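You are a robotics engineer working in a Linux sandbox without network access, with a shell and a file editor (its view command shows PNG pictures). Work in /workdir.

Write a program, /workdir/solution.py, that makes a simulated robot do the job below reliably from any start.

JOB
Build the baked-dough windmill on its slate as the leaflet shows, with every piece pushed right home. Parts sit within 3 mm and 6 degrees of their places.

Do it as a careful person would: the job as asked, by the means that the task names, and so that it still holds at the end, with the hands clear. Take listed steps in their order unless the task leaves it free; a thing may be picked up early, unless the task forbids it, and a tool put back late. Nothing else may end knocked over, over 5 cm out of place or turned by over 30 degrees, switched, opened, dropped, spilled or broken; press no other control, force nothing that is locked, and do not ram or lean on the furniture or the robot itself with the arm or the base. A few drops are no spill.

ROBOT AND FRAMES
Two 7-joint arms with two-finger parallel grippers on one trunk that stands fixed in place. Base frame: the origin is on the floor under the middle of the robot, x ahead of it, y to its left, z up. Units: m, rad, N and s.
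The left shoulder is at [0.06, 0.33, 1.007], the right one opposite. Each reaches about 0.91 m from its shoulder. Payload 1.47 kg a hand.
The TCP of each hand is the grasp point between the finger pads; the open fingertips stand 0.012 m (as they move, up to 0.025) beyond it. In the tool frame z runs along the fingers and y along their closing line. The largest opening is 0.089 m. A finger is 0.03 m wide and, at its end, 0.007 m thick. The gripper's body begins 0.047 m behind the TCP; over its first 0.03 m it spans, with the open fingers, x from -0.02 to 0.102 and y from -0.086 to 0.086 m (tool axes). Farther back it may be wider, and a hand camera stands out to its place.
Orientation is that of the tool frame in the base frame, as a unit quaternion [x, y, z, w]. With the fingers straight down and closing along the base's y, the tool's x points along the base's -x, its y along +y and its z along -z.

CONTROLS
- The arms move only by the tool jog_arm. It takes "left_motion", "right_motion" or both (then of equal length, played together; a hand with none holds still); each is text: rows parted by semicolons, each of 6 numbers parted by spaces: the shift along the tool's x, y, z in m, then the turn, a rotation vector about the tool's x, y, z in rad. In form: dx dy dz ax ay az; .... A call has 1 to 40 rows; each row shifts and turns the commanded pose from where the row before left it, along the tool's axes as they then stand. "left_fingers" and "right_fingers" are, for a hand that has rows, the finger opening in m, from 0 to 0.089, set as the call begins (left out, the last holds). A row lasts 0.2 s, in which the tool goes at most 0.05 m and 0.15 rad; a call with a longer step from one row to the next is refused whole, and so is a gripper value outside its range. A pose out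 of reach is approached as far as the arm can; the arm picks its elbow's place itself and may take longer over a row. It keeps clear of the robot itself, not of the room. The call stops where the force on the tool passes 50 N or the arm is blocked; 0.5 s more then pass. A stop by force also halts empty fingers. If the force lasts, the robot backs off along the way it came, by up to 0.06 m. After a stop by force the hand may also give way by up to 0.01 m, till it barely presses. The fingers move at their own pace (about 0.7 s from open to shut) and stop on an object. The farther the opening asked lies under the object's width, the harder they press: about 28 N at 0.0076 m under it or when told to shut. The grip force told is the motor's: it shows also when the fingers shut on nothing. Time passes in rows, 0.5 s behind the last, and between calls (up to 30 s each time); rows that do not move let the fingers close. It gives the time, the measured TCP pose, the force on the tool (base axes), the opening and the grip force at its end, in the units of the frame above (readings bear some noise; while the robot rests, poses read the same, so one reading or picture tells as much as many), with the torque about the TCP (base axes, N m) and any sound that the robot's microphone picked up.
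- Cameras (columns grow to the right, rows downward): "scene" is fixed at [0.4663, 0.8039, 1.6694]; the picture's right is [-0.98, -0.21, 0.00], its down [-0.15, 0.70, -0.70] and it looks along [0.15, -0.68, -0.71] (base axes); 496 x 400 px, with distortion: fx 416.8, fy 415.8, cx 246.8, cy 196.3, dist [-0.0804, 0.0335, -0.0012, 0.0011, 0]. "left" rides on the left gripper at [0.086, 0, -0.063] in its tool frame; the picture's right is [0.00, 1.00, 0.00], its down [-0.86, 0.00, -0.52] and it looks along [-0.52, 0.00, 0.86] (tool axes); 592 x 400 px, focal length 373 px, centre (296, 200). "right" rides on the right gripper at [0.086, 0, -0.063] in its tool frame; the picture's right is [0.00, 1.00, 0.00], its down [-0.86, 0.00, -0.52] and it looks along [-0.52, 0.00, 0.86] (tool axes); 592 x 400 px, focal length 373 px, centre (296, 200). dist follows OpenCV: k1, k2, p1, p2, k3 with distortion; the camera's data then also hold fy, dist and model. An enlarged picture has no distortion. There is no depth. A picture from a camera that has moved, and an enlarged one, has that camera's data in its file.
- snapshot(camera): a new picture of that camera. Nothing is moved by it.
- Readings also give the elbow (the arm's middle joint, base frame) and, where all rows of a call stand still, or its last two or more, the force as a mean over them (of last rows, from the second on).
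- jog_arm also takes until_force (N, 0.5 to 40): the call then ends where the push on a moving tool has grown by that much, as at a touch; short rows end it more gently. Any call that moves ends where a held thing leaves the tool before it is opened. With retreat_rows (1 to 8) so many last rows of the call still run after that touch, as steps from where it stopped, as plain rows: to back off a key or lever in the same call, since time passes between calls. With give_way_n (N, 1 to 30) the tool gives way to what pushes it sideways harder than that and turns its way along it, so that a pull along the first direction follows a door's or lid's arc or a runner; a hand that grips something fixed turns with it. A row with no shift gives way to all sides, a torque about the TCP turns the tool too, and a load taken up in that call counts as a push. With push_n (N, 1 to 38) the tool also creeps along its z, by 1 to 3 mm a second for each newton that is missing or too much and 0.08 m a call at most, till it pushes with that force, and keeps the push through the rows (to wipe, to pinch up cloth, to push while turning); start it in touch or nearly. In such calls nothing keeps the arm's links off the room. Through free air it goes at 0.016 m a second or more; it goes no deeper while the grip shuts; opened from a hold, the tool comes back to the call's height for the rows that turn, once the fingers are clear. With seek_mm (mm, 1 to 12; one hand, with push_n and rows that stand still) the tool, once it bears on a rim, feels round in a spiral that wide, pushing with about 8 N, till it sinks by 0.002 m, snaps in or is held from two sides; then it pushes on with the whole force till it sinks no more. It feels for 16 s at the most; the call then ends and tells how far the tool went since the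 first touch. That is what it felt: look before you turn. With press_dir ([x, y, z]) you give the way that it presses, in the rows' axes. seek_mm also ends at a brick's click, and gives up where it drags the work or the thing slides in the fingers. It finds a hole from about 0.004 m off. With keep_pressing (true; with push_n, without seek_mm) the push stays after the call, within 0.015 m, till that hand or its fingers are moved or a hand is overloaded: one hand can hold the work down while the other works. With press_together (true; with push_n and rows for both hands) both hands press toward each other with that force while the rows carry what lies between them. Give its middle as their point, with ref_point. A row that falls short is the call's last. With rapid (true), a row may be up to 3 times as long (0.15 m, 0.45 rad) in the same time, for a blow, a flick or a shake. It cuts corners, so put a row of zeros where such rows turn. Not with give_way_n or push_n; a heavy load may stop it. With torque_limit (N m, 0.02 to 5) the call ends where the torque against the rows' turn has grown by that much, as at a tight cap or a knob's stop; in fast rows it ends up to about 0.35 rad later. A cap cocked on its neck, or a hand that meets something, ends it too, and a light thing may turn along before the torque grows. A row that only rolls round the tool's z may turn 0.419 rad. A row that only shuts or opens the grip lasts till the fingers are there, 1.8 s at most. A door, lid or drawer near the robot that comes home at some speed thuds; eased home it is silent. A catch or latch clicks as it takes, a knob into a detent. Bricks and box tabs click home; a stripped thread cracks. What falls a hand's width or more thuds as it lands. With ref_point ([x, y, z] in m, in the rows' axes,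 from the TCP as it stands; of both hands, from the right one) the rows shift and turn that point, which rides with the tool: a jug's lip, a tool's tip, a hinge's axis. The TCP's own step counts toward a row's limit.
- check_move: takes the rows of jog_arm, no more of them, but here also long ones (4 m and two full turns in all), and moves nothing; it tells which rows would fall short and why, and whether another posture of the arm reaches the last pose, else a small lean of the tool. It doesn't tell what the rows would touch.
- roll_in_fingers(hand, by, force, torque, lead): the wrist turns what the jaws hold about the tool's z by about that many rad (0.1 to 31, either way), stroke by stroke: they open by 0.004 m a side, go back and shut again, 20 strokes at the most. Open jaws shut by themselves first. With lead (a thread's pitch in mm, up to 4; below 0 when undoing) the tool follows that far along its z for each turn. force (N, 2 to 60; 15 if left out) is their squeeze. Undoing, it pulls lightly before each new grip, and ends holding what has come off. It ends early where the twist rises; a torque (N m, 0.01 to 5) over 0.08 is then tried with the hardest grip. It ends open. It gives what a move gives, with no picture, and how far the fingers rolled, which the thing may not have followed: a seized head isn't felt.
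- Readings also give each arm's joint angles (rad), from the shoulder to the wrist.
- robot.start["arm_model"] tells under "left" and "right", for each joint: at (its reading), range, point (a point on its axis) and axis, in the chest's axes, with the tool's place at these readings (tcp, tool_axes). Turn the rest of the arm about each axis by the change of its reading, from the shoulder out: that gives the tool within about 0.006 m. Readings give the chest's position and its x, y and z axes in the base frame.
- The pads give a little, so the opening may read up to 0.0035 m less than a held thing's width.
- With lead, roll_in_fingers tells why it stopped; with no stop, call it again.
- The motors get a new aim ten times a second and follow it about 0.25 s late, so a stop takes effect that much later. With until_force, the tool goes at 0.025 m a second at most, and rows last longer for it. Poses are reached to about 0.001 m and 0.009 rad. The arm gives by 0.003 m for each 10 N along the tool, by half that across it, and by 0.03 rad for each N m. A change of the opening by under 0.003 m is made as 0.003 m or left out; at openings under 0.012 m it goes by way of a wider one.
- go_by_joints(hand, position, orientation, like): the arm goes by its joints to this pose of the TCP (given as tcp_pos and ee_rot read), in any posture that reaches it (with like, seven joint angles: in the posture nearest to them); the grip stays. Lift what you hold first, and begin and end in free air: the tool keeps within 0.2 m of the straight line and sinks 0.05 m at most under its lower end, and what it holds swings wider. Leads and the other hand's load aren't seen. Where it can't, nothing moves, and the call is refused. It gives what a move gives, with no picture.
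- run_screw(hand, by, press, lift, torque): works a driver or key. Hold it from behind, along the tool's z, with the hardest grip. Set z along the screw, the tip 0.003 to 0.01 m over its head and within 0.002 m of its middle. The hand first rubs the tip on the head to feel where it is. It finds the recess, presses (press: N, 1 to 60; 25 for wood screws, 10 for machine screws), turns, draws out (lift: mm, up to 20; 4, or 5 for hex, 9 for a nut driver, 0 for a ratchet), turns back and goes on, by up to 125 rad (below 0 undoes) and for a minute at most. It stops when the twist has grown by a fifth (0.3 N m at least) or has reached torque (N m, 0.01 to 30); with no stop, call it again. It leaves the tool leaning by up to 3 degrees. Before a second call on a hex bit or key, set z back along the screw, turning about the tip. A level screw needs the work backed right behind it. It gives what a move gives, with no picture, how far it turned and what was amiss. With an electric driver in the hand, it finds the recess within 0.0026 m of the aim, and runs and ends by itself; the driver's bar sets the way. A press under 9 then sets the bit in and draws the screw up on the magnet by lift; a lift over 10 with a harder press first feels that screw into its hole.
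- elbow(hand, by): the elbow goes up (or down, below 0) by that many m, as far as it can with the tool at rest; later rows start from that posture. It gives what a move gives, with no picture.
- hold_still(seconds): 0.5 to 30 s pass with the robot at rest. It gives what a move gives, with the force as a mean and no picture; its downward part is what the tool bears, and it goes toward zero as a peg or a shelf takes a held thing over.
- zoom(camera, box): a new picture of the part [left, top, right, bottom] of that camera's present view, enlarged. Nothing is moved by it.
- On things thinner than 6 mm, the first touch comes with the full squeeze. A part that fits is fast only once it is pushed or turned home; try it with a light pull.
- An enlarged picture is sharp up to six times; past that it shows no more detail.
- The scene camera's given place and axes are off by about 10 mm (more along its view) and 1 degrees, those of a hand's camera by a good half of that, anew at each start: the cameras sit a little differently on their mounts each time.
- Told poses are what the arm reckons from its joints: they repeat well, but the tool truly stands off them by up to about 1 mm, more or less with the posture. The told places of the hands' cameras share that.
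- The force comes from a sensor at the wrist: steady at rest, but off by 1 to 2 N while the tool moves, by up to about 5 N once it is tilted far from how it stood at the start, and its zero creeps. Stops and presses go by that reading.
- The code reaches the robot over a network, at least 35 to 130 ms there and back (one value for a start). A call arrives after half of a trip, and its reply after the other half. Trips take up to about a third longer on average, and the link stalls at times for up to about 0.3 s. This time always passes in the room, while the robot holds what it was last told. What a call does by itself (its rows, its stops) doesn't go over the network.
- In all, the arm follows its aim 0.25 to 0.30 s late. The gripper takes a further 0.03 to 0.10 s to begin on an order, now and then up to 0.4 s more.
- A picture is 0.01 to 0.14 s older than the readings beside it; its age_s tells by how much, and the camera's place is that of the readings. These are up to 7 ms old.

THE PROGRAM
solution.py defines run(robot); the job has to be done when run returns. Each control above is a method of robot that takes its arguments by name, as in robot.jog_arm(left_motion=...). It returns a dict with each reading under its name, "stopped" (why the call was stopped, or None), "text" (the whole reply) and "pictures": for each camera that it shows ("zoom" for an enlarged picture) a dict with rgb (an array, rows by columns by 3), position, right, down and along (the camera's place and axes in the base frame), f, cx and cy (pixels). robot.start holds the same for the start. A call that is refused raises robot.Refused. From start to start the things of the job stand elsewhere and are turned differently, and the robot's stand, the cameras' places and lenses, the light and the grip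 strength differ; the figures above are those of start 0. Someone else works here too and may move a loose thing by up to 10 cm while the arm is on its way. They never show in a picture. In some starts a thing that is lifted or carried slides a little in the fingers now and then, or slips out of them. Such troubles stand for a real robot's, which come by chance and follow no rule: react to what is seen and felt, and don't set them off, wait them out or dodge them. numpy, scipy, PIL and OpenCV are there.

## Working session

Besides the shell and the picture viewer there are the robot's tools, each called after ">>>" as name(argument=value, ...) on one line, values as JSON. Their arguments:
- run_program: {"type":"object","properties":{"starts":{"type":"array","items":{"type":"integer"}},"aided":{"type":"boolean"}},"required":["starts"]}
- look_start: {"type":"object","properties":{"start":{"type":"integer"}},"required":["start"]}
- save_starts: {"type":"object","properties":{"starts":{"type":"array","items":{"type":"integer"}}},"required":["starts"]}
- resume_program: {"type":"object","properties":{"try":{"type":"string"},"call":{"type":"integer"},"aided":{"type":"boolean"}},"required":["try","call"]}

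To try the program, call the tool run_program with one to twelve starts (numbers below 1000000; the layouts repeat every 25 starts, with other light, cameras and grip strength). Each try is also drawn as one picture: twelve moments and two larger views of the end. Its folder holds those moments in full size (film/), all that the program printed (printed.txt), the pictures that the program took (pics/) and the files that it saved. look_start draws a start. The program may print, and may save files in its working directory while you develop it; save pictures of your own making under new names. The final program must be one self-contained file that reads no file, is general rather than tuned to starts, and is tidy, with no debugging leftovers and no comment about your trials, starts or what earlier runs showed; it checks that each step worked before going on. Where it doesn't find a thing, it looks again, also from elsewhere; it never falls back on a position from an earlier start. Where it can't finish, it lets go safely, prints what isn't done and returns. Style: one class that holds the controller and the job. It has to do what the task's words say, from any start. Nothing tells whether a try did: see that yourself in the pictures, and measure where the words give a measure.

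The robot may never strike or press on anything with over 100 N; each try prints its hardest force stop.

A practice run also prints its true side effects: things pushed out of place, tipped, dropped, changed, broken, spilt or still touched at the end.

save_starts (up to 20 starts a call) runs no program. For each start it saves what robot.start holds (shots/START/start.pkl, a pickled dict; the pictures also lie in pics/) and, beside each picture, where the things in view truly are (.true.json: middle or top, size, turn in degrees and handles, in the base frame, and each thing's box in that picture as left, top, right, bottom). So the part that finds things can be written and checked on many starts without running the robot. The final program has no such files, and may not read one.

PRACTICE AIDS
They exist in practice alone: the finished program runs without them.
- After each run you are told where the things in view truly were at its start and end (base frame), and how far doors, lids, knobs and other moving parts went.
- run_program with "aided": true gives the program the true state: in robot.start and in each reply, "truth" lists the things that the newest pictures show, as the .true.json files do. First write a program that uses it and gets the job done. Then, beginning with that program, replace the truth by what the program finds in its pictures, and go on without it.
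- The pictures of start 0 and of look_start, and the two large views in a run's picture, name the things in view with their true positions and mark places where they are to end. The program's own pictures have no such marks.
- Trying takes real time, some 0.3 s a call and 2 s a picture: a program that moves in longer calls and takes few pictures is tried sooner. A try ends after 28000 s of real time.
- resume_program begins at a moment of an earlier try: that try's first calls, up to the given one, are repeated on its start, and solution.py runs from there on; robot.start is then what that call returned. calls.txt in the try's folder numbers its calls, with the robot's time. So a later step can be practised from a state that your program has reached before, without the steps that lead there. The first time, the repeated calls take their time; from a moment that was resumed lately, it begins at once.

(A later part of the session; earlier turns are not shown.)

>>> run_program(starts=[250,253,255,257,258,262,264,268,271,273])

```text
start 250: the program ran to its end; ended at 1701 s after 753 calls; force stops 0; side effects: none; picture: runs/033_start250/film.png
truly, at the start (base frame, m): windmill base middle [0.76, -0.08, 0.763], turned -90.0 degrees; door wall middle [0.572, 0.265, 0.787], turned -90.0 degrees; two-window wall middle [0.624, 0.265, 0.787], turned -90.0 degrees; one-window wall middle [0.676, 0.265, 0.787], turned -90.0 degrees; picket fence middle [0.624, 0.155, 0.778], turned -90.0 degrees; little flour sack middle [0.582, 0.057, 0.773], turned -37.0 degrees; one-window wall middle [0.728, 0.265, 0.787], turned -90.0 degrees; picket fence middle [0.676, 0.155, 0.778], turned -90.0 degrees; little flour sack middle [0.633, -0.028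, 0.773], turned 170.0 degrees; doorstep middle [0.521, 0.366, 0.75], turned -7.0 degrees; wheat sheaf middle [0.728, 0.128, 0.792], turned -90.0 degrees; gallery deck middle [0.7, -0.3, 0.765], turned -90.0 degrees; large tower storey middle [0.72, -0.435, 0.772], turned -90.0 degrees; medium tower storey middle [0.605, -0.445, 0.772], turned -90.0 degrees; small tower storey middle [0.575, -0.352, 0.772], turned -90.0 degrees; dark windmill roof middle [0.575, -0.239, 0.776], turned 0.0 degrees
truly, at the end (base frame, m): windmill base middle [0.76, -0.08, 0.763], turned -90.0 degrees; door wall middle [0.749, -0.08, 0.795], turned 90.0 degrees; two-window wall middle [0.821, -0.079, 0.795], turned 90.0 degrees; one-window wall middle [0.786, -0.116, 0.795], turned 0.0 degrees; picket fence middle [0.691, -0.151, 0.786], turned -89.0 degrees; little flour sack middle [0.758, -0.17, 0.785], turned 31.0 degrees; picket fence middle [0.691, -0.008, 0.786], turned 90.0 degrees; little flour sack middle [0.819, -0.169, 0.785], turned 98.0 degrees; doorstep middle [0.733, -0.08, 0.776], turned -90.0 degrees; wheat sheaf middle [0.79, 0.01, 0.8], turned -80.0 degrees; gallery deck middle [0.786, -0.08, 0.831], turned -90.0 degrees; large tower storey middle [0.786, -0.08, 0.854], turned -90.0 degrees; medium tower storey middle [0.785, -0.08, 0.884], turned -180.0 degrees; small tower storey middle [0.785, -0.08, 0.914], turned -180.0 degrees; dark windmill roof middle [0.812, -0.08, 0.948], turned -90.0 degrees; finial middle [0.786, -0.08, 0.976], turned -28.0 degrees
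Trying again: the light sail is not between the fingers.

start 253: the program ran to its end; ended at 1885 s after 827 calls; force stops 0; side effects: none; picture: runs/033_start253/film.png
truly, at the start (base frame, m): windmill base middle [0.76, 0.02, 0.763], turned -90.0 degrees; door wall middle [0.572, 0.365, 0.787], turned -90.0 degrees; two-window wall middle [0.624, 0.365, 0.787], turned -90.0 degrees; one-window wall middle [0.676, 0.365, 0.787], turned -90.0 degrees; picket fence middle [0.624, 0.255, 0.778], turned -90.0 degrees; little flour sack middle [0.555, 0.172, 0.773], turned -116.0 degrees; one-window wall middle [0.728, 0.365, 0.787], turned -90.0 degrees; picket fence middle [0.676, 0.255, 0.778], turned -90.0 degrees; little flour sack middle [0.631, 0.069, 0.773], turned -18.0 degrees; doorstep middle [0.57, 0.255, 0.768], turned -90.0 degrees; wheat sheaf middle [0.728, 0.228, 0.792], turned -90.0 degrees; gallery deck middle [0.7, -0.2, 0.765], turned -90.0 degrees; large tower storey middle [0.72, -0.335, 0.772], turned -90.0 degrees; medium tower storey middle [0.59, -0.338, 0.772], turned -16.0 degrees; small tower storey middle [0.575, -0.252, 0.772], turned -90.0 degrees; dark windmill roof middle [0.575, -0.139, 0.776], turned 0.0 degrees
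truly, at the end (base frame, m): windmill base middle [0.76, 0.02, 0.763], turned -90.0 degrees; door wall middle [0.749, 0.02, 0.795], turned -90.0 degrees; two-window wall middle [0.826, 0.02, 0.796], turned 90.0 degrees; one-window wall middle [0.785, -0.015, 0.795], turned 0.0 degrees; picket fence middle [0.69, -0.052, 0.786], turned 90.0 degrees; little flour sack middle [0.759, -0.07, 0.785], turned -119.0 degrees; picket fence middle [0.69, 0.093, 0.786], turned -90.0 degrees; little flour sack middle [0.818, -0.069, 0.785], turned 60.0 degrees; doorstep middle [0.733, 0.021, 0.776], turned -90.0 degrees; wheat sheaf middle [0.789, 0.11, 0.8], turned -60.0 degrees; gallery deck middle [0.784, 0.021, 0.831], turned 180.0 degrees; large tower storey middle [0.784, 0.021, 0.854], turned 180.0 degrees; medium tower storey middle [0.785, 0.022, 0.884], turned -90.0 degrees; small tower storey middle [0.785, 0.021, 0.914], turned 180.0 degrees; dark windmill roof middle [0.811, 0.021, 0.948], turned -90.0 degrees; finial middle [0.785, 0.021, 0.976], turned 161.0 degrees
Trying again: the one-window wall does not sit right.
Trying again: the wheat sheaf slipped out.
Trying again: the wheat sheaf offered no hold where it lay.

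start 255: the program ran to its end; ended at 1759 s after 742 calls; force stops 0; side effects: none; picture: runs/033_start255/film.png
truly, at the start (base frame, m): windmill base middle [0.66, -0.03, 0.763], turned -90.0 degrees; door wall middle [0.472, 0.315, 0.787], turned -90.0 degrees; two-window wall middle [0.524, 0.315, 0.787], turned -90.0 degrees; one-window wall middle [0.576, 0.315, 0.787], turned -90.0 degrees; picket fence middle [0.524, 0.205, 0.778], turned -90.0 degrees; little flour sack middle [0.505, 0.122, 0.773], turned -57.0 degrees; one-window wall middle [0.628, 0.315, 0.787], turned -90.0 degrees; picket fence middle [0.576, 0.205, 0.778], turned -90.0 degrees; little flour sack middle [0.52, 0.014, 0.773], turned -78.0 degrees; doorstep middle [0.437, 0.426, 0.75], turned -7.0 degrees; wheat sheaf middle [0.628, 0.178, 0.792], turned -90.0 degrees; gallery deck middle [0.612, -0.275, 0.765], turned -91.0 degrees; large tower storey middle [0.566, -0.413, 0.772], turned 111.0 degrees; medium tower storey middle [0.453, -0.389, 0.772], turned -96.0 degrees; small tower storey middle [0.46, -0.293, 0.772], turned 20.0 degrees; dark windmill roof middle [0.462, -0.188, 0.776], turned 175.0 degrees
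truly, at the end (base frame, m): windmill base middle [0.66, -0.03, 0.763], turned -90.0 degrees; door wall middle [0.649, -0.03, 0.795], turned 89.0 degrees; two-window wall middle [0.722, -0.03, 0.795], turned 90.0 degrees; one-window wall middle [0.685, -0.066, 0.795], turned 180.0 degrees; picket fence middle [0.59, -0.102, 0.786], turned -90.0 degrees; little flour sack middle [0.659, -0.119, 0.785], turned -80.0 degrees; picket fence middle [0.591, 0.042, 0.786], turned -90.0 degrees; little flour sack middle [0.719, -0.119, 0.785], turned -52.0 degrees; doorstep middle [0.633, -0.029, 0.776], turned -90.0 degrees; wheat sheaf middle [0.69, 0.061, 0.8], turned -67.0 degrees; gallery deck middle [0.686, -0.03, 0.831], turned -180.0 degrees; large tower storey middle [0.686, -0.029, 0.854], turned 0.0 degrees; medium tower storey middle [0.686, -0.029, 0.884], turned -180.0 degrees; small tower storey middle [0.685, -0.029, 0.914], turned -90.0 degrees; dark windmill roof middle [0.711, -0.029, 0.948], turned -91.0 degrees; finial middle [0.685, -0.029, 0.976], turned -56.0 degrees

start 257: the program ran to its end; ended at 1839 s after 822 calls; force stops 0; side effects: none; picture: runs/033_start257/film.png
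truly, at the start (base frame, m): windmill base middle [0.683, 0.057, 0.763], turned 91.0 degrees; door wall middle [0.472, 0.365, 0.787], turned -90.0 degrees; two-window wall middle [0.524, 0.365, 0.787], turned -90.0 degrees; one-window wall middle [0.576, 0.365, 0.787], turned -90.0 degrees; picket fence middle [0.524, 0.255, 0.778], turned -90.0 degrees; little flour sack middle [0.448, 0.169, 0.773], turned 5.0 degrees; one-window wall middle [0.628, 0.365, 0.787], turned -90.0 degrees; picket fence middle [0.576, 0.255, 0.778], turned -90.0 degrees; little flour sack middle [0.524, 0.059, 0.773], turned 111.0 degrees; doorstep middle [0.404, 0.367, 0.75], turned 79.0 degrees; wheat sheaf middle [0.531, 0.184, 0.788], turned -113.0 degrees; gallery deck middle [0.618, -0.219, 0.765], turned 179.0 degrees; large tower storey middle [0.63, -0.36, 0.772], turned 70.0 degrees; medium tower storey middle [0.459, -0.354, 0.772], turned 44.0 degrees; small tower storey middle [0.475, -0.252, 0.772], turned -90.0 degrees; dark windmill roof middle [0.47, -0.151, 0.776], turned -45.0 degrees
truly, at the end (base frame, m): windmill base middle [0.632, 0.025, 0.763], turned -94.0 degrees; door wall middle [0.621, 0.025, 0.795], turned 86.0 degrees; two-window wall middle [0.693, 0.021, 0.795], turned -93.0 degrees; one-window wall middle [0.654, -0.013, 0.795], turned 177.0 degrees; picket fence middle [0.558, -0.043, 0.786], turned -94.0 degrees; little flour sack middle [0.625, -0.064, 0.785], turned -4.0 degrees; picket fence middle [0.567, 0.101, 0.786], turned -93.0 degrees; little flour sack middle [0.685, -0.068, 0.785], turned 130.0 degrees; doorstep middle [0.605, 0.027, 0.776], turned -94.0 degrees; wheat sheaf middle [0.668, 0.113, 0.8], turned -119.0 degrees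; gallery deck middle [0.657, 0.024, 0.831], turned 86.0 degrees; large tower storey middle [0.657, 0.024, 0.854], turned -3.0 degrees; medium tower storey middle [0.657, 0.024, 0.884], turned -4.0 degrees; small tower storey middle [0.657, 0.023, 0.914], turned 176.0 degrees; dark windmill roof middle [0.683, 0.021, 0.948], turned -94.0 degrees; finial middle [0.657, 0.023, 0.976], turned -132.0 degrees

start 258: the program ran to its end; ended at 1081 s after 340 calls; force stops 0; side effects: none; picture: runs/033_start258/film.png
truly, at the start (base frame, m): windmill base middle [0.56, 0.07, 0.763], turned -90.0 degrees; door wall middle [0.372, 0.415, 0.787], turned -90.0 degrees; two-window wall middle [0.424, 0.415, 0.787], turned -90.0 degrees; one-window wall middle [0.476, 0.415, 0.787], turned -90.0 degrees; picket fence middle [0.424, 0.305, 0.778], turned -90.0 degrees; little flour sack middle [0.336, 0.226, 0.773], turned -4.0 degrees; one-window wall middle [0.528, 0.415, 0.787], turned -90.0 degrees; picket fence middle [0.476, 0.305, 0.778], turned -90.0 degrees; little flour sack middle [0.343, 0.129, 0.773], turned 82.0 degrees; doorstep middle [0.37, 0.305, 0.768], turned -90.0 degrees; wheat sheaf middle [0.403, 0.17, 0.788], turned 97.0 degrees; gallery deck middle [0.5, -0.15, 0.765], turned -90.0 degrees; large tower storey middle [0.521, -0.296, 0.772], turned 9.0 degrees; medium tower storey middle [0.37, -0.287, 0.772], turned -135.0 degrees; small tower storey middle [0.375, -0.202, 0.772], turned -90.0 degrees; dark windmill roof middle [0.36, -0.086, 0.776], turned -86.0 degrees
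truly, at the end (base frame, m): windmill base middle [0.56, 0.07, 0.763], turned -90.0 degrees; door wall middle [0.549, 0.07, 0.795], turned 90.0 degrees; two-window wall middle [0.622, 0.071, 0.795], turned 90.0 degrees; one-window wall middle [0.585, 0.035, 0.795], turned 180.0 degrees; picket fence middle [0.359, 0.175, 0.773], turned 25.0 degrees; little flour sack middle [0.559, -0.02, 0.785], turned -133.0 degrees; one-window wall middle [0.585, 0.106, 0.795], turned -180.0 degrees; picket fence middle [0.49, 0.142, 0.786], turned -90.0 degrees; little flour sack middle [0.619, -0.02, 0.785], turned 81.0 degrees; doorstep middle [0.533, 0.07, 0.776], turned -90.0 degrees; wheat sheaf middle [0.59, 0.16, 0.8], turned 78.0 degrees; gallery deck middle [0.5, -0.15, 0.765], turned -90.0 degrees; large tower storey middle [0.521, -0.296, 0.772], turned 9.0 degrees; medium tower storey middle [0.37, -0.287, 0.772], turned -135.0 degrees; small tower storey middle [0.375, -0.202, 0.772], turned -90.0 degrees; dark windmill roof middle [0.36, -0.086, 0.776], turned -86.0 degrees
Trying again: the right arm was held up on its way.
Trying again: the right arm was held up on its way.
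Trying again: the right arm was held up on its way.
Trying again: the right arm was held up on its way.
Trying again: the right arm was held up on its way.
Trying again: the right arm was held up on its way.
Trying again: the right arm was held up on its way.
Trying again: the right arm was held up on its way.
Trying again: the right arm was held up on its way.
Trying again: the right arm was held up on its way.
Stopped: mounting the picket fence did not work. Not mounted: picket fence, gallery deck, large storey, medium storey, small storey, roof, finial, axle, dark sail, light sail, hub cap.

start 262: the program ran to its end; ended at 1777 s after 778 calls; force stops 0; side effects: none; picture: runs/033_start262/film.png
truly, at the start (base frame, m): windmill base middle [0.76, -0.03, 0.763], turned -90.0 degrees; door wall middle [0.572, 0.315, 0.787], turned -90.0 degrees; two-window wall middle [0.624, 0.315, 0.787], turned -90.0 degrees; one-window wall middle [0.676, 0.315, 0.787], turned -90.0 degrees; picket fence middle [0.624, 0.205, 0.778], turned -90.0 degrees; little flour sack middle [0.561, 0.076, 0.773], turned -63.0 degrees; one-window wall middle [0.728, 0.315, 0.787], turned -90.0 degrees; picket fence middle [0.676, 0.205, 0.778], turned -90.0 degrees; little flour sack middle [0.611, -0.021, 0.773], turned 157.0 degrees; doorstep middle [0.531, 0.229, 0.763], turned -101.0 degrees; wheat sheaf middle [0.728, 0.178, 0.792], turned -90.0 degrees; gallery deck middle [0.7, -0.25, 0.765], turned -90.0 degrees; large tower storey middle [0.69, -0.414, 0.772], turned 26.0 degrees; medium tower storey middle [0.55, -0.408, 0.772], turned 59.0 degrees; small tower storey middle [0.575, -0.302, 0.772], turned -90.0 degrees; dark windmill roof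 middle [0.557, -0.191, 0.776], turned 105.0 degrees
truly, at the end (base frame, m): windmill base middle [0.76, -0.03, 0.763], turned -90.0 degrees; door wall middle [0.749, -0.03, 0.795], turned 90.0 degrees; two-window wall middle [0.822, -0.029, 0.795], turned 90.0 degrees; one-window wall middle [0.785, -0.066, 0.795], turned 0.0 degrees; picket fence middle [0.691, -0.102, 0.786], turned -90.0 degrees; little flour sack middle [0.759, -0.119, 0.785], turned 88.0 degrees; one-window wall middle [0.785, 0.006, 0.795], turned 0.0 degrees; picket fence middle [0.691, 0.043, 0.786], turned -90.0 degrees; little flour sack middle [0.819, -0.12, 0.785], turned 73.0 degrees; doorstep middle [0.733, -0.03, 0.776], turned -90.0 degrees; wheat sheaf middle [0.791, 0.06, 0.8], turned -51.0 degrees; gallery deck middle [0.785, -0.031, 0.831], turned -180.0 degrees; large tower storey middle [0.784, -0.031, 0.854], turned 90.0 degrees; medium tower storey middle [0.784, -0.031, 0.884], turned 0.0 degrees; small tower storey middle [0.785, -0.03, 0.914], turned 0.0 degrees; dark windmill roof middle [0.812, -0.03, 0.948], turned -90.0 degrees
Trying again: the flour sack is not between the fingers.

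start 264: the program ran to its end; ended at 1611 s after 734 calls; force stops 0; side effects: none; picture: runs/033_start264/film.png
truly, at the start (base frame, m): windmill base middle [0.76, 0.02, 0.763], turned -90.0 degrees; door wall middle [0.572, 0.365, 0.787], turned -90.0 degrees; two-window wall middle [0.624, 0.365, 0.787], turned -90.0 degrees; one-window wall middle [0.676, 0.365, 0.787], turned -90.0 degrees; picket fence middle [0.624, 0.255, 0.778], turned -90.0 degrees; little flour sack middle [0.575, 0.148, 0.773], turned -90.0 degrees; one-window wall middle [0.728, 0.365, 0.787], turned -90.0 degrees; picket fence middle [0.676, 0.255, 0.778], turned -90.0 degrees; little flour sack middle [0.552, 0.083, 0.773], turned 111.0 degrees; doorstep middle [0.501, 0.133, 0.75], turned 91.0 degrees; wheat sheaf middle [0.695, 0.185, 0.788], turned -173.0 degrees; gallery deck middle [0.7, -0.2, 0.765], turned -90.0 degrees; large tower storey middle [0.72, -0.335, 0.772], turned -90.0 degrees; medium tower storey middle [0.576, -0.345, 0.772], turned -132.0 degrees; small tower storey middle [0.575, -0.252, 0.772], turned -90.0 degrees; dark windmill roof middle [0.575, -0.139, 0.776], turned 0.0 degrees
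truly, at the end (base frame, m): windmill base middle [0.76, 0.02, 0.763], turned -90.0 degrees; door wall middle [0.749, 0.021, 0.795], turned -90.0 degrees; two-window wall middle [0.821, 0.02, 0.795], turned 90.0 degrees; one-window wall middle [0.785, -0.016, 0.795], turned 0.0 degrees; picket fence middle [0.691, -0.052, 0.786], turned 90.0 degrees; little flour sack middle [0.759, -0.07, 0.785], turned -93.0 degrees; one-window wall middle [0.786, 0.056, 0.795], turned 180.0 degrees; picket fence middle [0.69, 0.092, 0.786], turned -89.0 degrees; little flour sack middle [0.819, -0.07, 0.785], turned -154.0 degrees; doorstep middle [0.733, 0.021, 0.776], turned -90.0 degrees; wheat sheaf middle [0.82, 0.104, 0.786], turned -106.0 degrees; gallery deck middle [0.785, 0.02, 0.831], turned 180.0 degrees; large tower storey middle [0.785, 0.021, 0.854], turned 180.0 degrees; medium tower storey middle [0.784, 0.021, 0.884], turned 180.0 degrees; small tower storey middle [0.784, 0.02, 0.914], turned -180.0 degrees; dark windmill roof middle [0.811, 0.02, 0.948], turned -91.0 degrees

start 268: the program ran to its end; ended at 1749 s after 760 calls; force stops 0; side effects: none; picture: runs/033_start268/film.png
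truly, at the start (base frame, m): windmill base middle [0.71, 0.07, 0.763], turned -90.0 degrees; door wall middle [0.522, 0.415, 0.787], turned -90.0 degrees; two-window wall middle [0.574, 0.415, 0.787], turned -90.0 degrees; one-window wall middle [0.626, 0.415, 0.787], turned -90.0 degrees; picket fence middle [0.574, 0.305, 0.778], turned -90.0 degrees; little flour sack middle [0.515, 0.092, 0.773], turned -124.0 degrees; one-window wall middle [0.678, 0.415, 0.787], turned -90.0 degrees; picket fence middle [0.626, 0.305, 0.778], turned -90.0 degrees; little flour sack middle [0.575, 0.174, 0.773], turned 137.0 degrees; doorstep middle [0.52, 0.528, 0.751], turned 177.0 degrees; wheat sheaf middle [0.678, 0.278, 0.792], turned -90.0 degrees; gallery deck middle [0.65, -0.15, 0.765], turned -90.0 degrees; large tower storey middle [0.644, -0.283, 0.772], turned 102.0 degrees; medium tower storey middle [0.487, -0.307, 0.772], turned 63.0 degrees; small tower storey middle [0.494, -0.184, 0.772], turned 1.0 degrees; dark windmill roof middle [0.525, -0.089, 0.776], turned 0.0 degrees
truly, at the end (base frame, m): windmill base middle [0.71, 0.07, 0.763], turned -90.0 degrees; door wall middle [0.699, 0.07, 0.795], turned -90.0 degrees; two-window wall middle [0.772, 0.07, 0.795], turned -90.0 degrees; one-window wall middle [0.736, 0.034, 0.795], turned 180.0 degrees; picket fence middle [0.641, -0.002, 0.786], turned -90.0 degrees; little flour sack middle [0.708, -0.02, 0.785], turned -61.0 degrees; one-window wall middle [0.736, 0.106, 0.795], turned 180.0 degrees; picket fence middle [0.64, 0.141, 0.786], turned -90.0 degrees; little flour sack middle [0.769, -0.02, 0.785], turned 107.0 degrees; doorstep middle [0.683, 0.07, 0.776], turned -89.0 degrees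; wheat sheaf middle [0.74, 0.16, 0.8], turned -102.0 degrees; gallery deck middle [0.735, 0.07, 0.831], turned -90.0 degrees; large tower storey middle [0.735, 0.07, 0.854], turned 0.0 degrees; medium tower storey middle [0.735, 0.07, 0.884], turned -90.0 degrees; small tower storey middle [0.736, 0.07, 0.914], turned 90.0 degrees; dark windmill roof middle [0.762, 0.069, 0.948], turned -90.0 degrees
Trying again: the flour sack does not show where it was.

start 271: the program crashed; ended at 2068 s after 821 calls; force stops 0; side effects: none; picture: runs/033_start271/film.png
truly, at the start (base frame, m): windmill base middle [0.56, -0.08, 0.763], turned -90.0 degrees; door wall middle [0.372, 0.265, 0.787], turned -90.0 degrees; two-window wall middle [0.424, 0.265, 0.787], turned -90.0 degrees; one-window wall middle [0.476, 0.265, 0.787], turned -90.0 degrees; picket fence middle [0.424, 0.155, 0.778], turned -90.0 degrees; little flour sack middle [0.363, 0.009, 0.773], turned -139.0 degrees; one-window wall middle [0.528, 0.265, 0.787], turned -90.0 degrees; picket fence middle [0.476, 0.155, 0.778], turned -90.0 degrees; little flour sack middle [0.347, -0.105, 0.773], turned -97.0 degrees; doorstep middle [0.32, 0.222, 0.758], turned 154.0 degrees; wheat sheaf middle [0.338, 0.106, 0.788], turned 120.0 degrees; gallery deck middle [0.5, -0.3, 0.765], turned -90.0 degrees; large tower storey middle [0.496, -0.462, 0.772], turned -112.0 degrees; medium tower storey middle [0.405, -0.445, 0.772], turned -90.0 degrees; small tower storey middle [0.375, -0.352, 0.772], turned -90.0 degrees; dark windmill roof middle [0.375, -0.239, 0.776], turned 0.0 degrees
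truly, at the end (base frame, m): windmill base middle [0.56, -0.08, 0.763], turned -90.0 degrees; door wall middle [0.549, -0.08, 0.795], turned 90.0 degrees; picket fence middle [0.49, -0.152, 0.786], turned -90.0 degrees; little flour sack middle [0.559, -0.17, 0.785], turned -143.0 degrees; one-window wall middle [0.586, -0.043, 0.795], turned 0.0 degrees; picket fence middle [0.49, -0.008, 0.786], turned -91.0 degrees; doorstep middle [0.533, -0.08, 0.776], turned -90.0 degrees; wheat sheaf middle [0.59, 0.01, 0.8], turned 85.0 degrees; gallery deck middle [0.586, -0.08, 0.831], turned -90.0 degrees; large tower storey middle [0.585, -0.079, 0.854], turned -90.0 degrees; medium tower storey middle [0.585, -0.079, 0.884], turned -90.0 degrees; small tower storey middle [0.586, -0.079, 0.914], turned 0.0 degrees; dark windmill roof middle [0.611, -0.079, 0.948], turned -90.0 degrees; finial middle [0.585, -0.079, 0.976], turned -117.0 degrees; square axle middle [0.551, -0.078, 0.944], turned -91.0 degrees; dark sail cross-arm middle [0.539, -0.078, 0.944], turned -94.0 degrees
Trying again: the gallery deck slipped out.
Trying again: the gallery deck could not be reached by the fingers.
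Trying again: the gallery deck could not be reached by the fingers.
Trying again: the light sail slipped out.
Trying again: the light sail or its seat does not look as it should.
Trying again: the light sail or its seat does not look as it should.
Trying again: the light sail or its seat does not look as it should.
Trying again: the light sail slipped out.
  return _methods._mean(a, axis=axis, dtype=dtype,
  ret = ret.dtype.type(ret / rcount)
Traceback (most recent call last):
  File "solution.py", line 2143, in run
    Windmill(robot).build()
    ~~~~~~~~~~~~~~~~~~~~~^^
  File "solution.py", line 2133, in build
    self.mount(name, carrier, seat, depth * MM)
    ~~~~~~~~~~^^^^^^^^^^^^^^^^^^^^^^^^^^^^^^^^^
  File "solution.py", line 2116, in mount
    self.persist(f'mounting the {name}', self.carry, thing, seat)
    ~~~~~~~~~~~~^^^^^^^^^^^^^^^^^^^^^^^^^^^^^^^^^^^^^^^^^^^^^^^^^
  File "solution.py", line 2025, in persist
    if step(*arguments):
       ~~~~^^^^^^^^^^^^
  File "solution.py", line 2036, in carry
    self.make_sure_of(thing)
    ~~~~~~~~~~~~~~~~~^^^^^^^
  File "solution.py", line 1449, in make_sure_of
    self.seek(thing)
    ~~~~~~~~~^^^^^^^
  File "solution.py", line 1435, in seek
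    self.hunt(thing, views, stances, self.spots(grain(kind.form) * 0.7, place, 0.025))
    ~~~~~~~~~^^^^^^^^^^^^^^^^^^^^^^^^^^^^^^^^^^^^^^^^^^^^^^^^^^^^^^^^^^^^^^^^^^^^^^^^^
  File "solution.py", line 1390, in hunt
    thing.mark, thing.frame = max(fits, key=lambda fit: fit[0], default=(0, pose([*spots[0], TABLE])))
                                                                                   ~~~~~^^^
IndexError: index 0 is out of bounds for axis 0 with size 0

start 273: the program ran to its end; ended at 1716 s after 751 calls; force stops 0; side effects: none; picture: runs/033_start273/film.png
truly, at the start (base frame, m): windmill base middle [0.685, 0.047, 0.763], turned -91.0 degrees; door wall middle [0.472, 0.365, 0.787], turned -90.0 degrees; two-window wall middle [0.524, 0.365, 0.787], turned -90.0 degrees; one-window wall middle [0.576, 0.365, 0.787], turned -90.0 degrees; picket fence middle [0.524, 0.255, 0.778], turned -90.0 degrees; little flour sack middle [0.458, 0.167, 0.773], turned -10.0 degrees; one-window wall middle [0.628, 0.365, 0.787], turned -90.0 degrees; picket fence middle [0.576, 0.255, 0.778], turned -90.0 degrees; little flour sack middle [0.464, -0.027, 0.773], turned -164.0 degrees; doorstep middle [0.411, 0.281, 0.758], turned 144.0 degrees; wheat sheaf middle [0.466, 0.108, 0.788], turned 24.0 degrees; gallery deck middle [0.614, -0.216, 0.765], turned 171.0 degrees; large tower storey middle [0.601, -0.344, 0.772], turned -70.0 degrees; medium tower storey middle [0.505, -0.345, 0.772], turned -90.0 degrees; small tower storey middle [0.481, -0.259, 0.772], turned 82.0 degrees; dark windmill roof middle [0.475, -0.139, 0.776], turned 0.0 degrees
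truly, at the end (base frame, m): windmill base middle [0.685, 0.047, 0.763], turned -91.0 degrees; door wall middle [0.674, 0.047, 0.795], turned 89.0 degrees; two-window wall middle [0.747, 0.047, 0.795], turned -91.0 degrees; one-window wall middle [0.709, 0.01, 0.795], turned 0.0 degrees; picket fence middle [0.614, -0.024, 0.786], turned -91.0 degrees; little flour sack middle [0.683, -0.043, 0.785], turned -50.0 degrees; picket fence middle [0.617, 0.12, 0.786], turned -91.0 degrees; little flour sack middle [0.742, -0.044, 0.785], turned 43.0 degrees; doorstep middle [0.658, 0.047, 0.776], turned -91.0 degrees; wheat sheaf middle [0.717, 0.136, 0.8], turned 17.0 degrees; gallery deck middle [0.71, 0.047, 0.831], turned 89.0 degrees; large tower storey middle [0.71, 0.047, 0.854], turned -1.0 degrees; medium tower storey middle [0.71, 0.046, 0.884], turned 89.0 degrees; small tower storey middle [0.71, 0.046, 0.914], turned -91.0 degrees; dark windmill roof middle [0.735, 0.046, 0.948], turned -90.0 degrees; finial middle [0.709, 0.046, 0.976], turned -175.0 degrees
Trying again: the flour sack is not between the fingers.
```

```bash
cd /workdir; ls runs/033_start258 runs/033_start258/film; head -5 runs/033_start258/calls.txt; sed -n 270,340p runs/033_start258/calls.txt | tr '\n' ';' | tr -s ' '; ls runs/033_start258/pics | tail -5; cat runs/033_start258/pics/$(ls runs/033_start258/pics | grep json | tail -1)
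```

```text
runs/033_start258:
calls.txt
film
film.png
pics
printed.txt
solution.py

runs/033_start258/film:
00_0s.png
01_29s.png
02_74s.png
03_101s.png
04_173s.png
05_236s.png
06_332s.png
07_418s.png
08_590s.png
09_737s.png
10_983s.png
11_1081s.png
1 4.3 s go_by_joints
2 8.0 s go_by_joints
3 13.8 s jog_arm
4 14.0 s snapshot
5 19.5 s jog_arm
270 679.9 s jog_arm;271 682.1 s jog_arm;272 682.3 s zoom;273 682.4 s zoom;274 682.6 s zoom;275 682.7 s zoom;276 686.8 s jog_arm;277 689.8 s go_by_joints;278 692.9 s jog_arm;279 693.1 s snapshot;280 694.6 s jog_arm;281 698.0 s jog_arm;282 699.3 s jog_arm;283 701.0 s jog_arm;284 703.1 s jog_arm;285 707.9 s jog_arm;286 725.6 s jog_arm;287 728.5 s jog_arm;288 737.2 s jog_arm;289 740.7 s jog_arm;290 742.1 s jog_arm;291 760.3 s jog_arm;292 763.2 s jog_arm;293 772.0 s jog_arm;294 775.5 s jog_arm;295 776.9 s jog_arm;296 795.1 s jog_arm;297 798.0 s jog_arm;298 806.8 s jog_arm;299 810.3 s jog_arm;300 811.8 s jog_arm;301 829.8 s jog_arm;302 832.7 s jog_arm;303 841.4 s jog_arm;304 844.9 s jog_arm;305 846.4 s jog_arm;306 864.3 s jog_arm;307 867.1 s jog_arm;308 875.9 s jog_arm;309 879.4 s jog_arm;310 880.9 s jog_arm;311 898.5 s jog_arm;312 901.4 s jog_arm;313 910.2 s jog_arm;314 913.6 s jog_arm;315 915.1 s jog_arm;316 933.2 s jog_arm;317 936.1 s jog_arm;318 944.9 s jog_arm;319 948.3 s jog_arm;320 949.8 s jog_arm;321 967.6 s jog_arm;322 970.5 s jog_arm;323 979.3 s jog_arm;324 982.8 s jog_arm;325 984.2 s jog_arm;326 1002.2 s jog_arm;327 1005.1 s jog_arm;328 1013.9 s jog_arm;329 1017.4 s jog_arm;330 1018.8 s jog_arm;331 1037.1 s jog_arm;332 1040.0 s jog_arm;333 1048.8 s jog_arm;334 1052.3 s jog_arm;335 1059.3 s jog_arm;336 1064.3 s jog_arm;337 1071.8 s jog_arm;338 1073.4 s jog_arm;339 1075.5 s jog_arm;340 1081.0 s jog_arm;316_zoom.png
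317_zoom.json
317_zoom.png
321_left.json
321_left.png
{"position": [0.423, 0.2187, 0.9314], "right": [-1.0, -0.0054, 0.0062], "down": [-0.0014, 0.858, 0.5138], "along": [-0.0081, 0.5137, -0.858], "f": 373.3, "cx": 296.0, "cy": 200.0, "age_s": 0.109}
```

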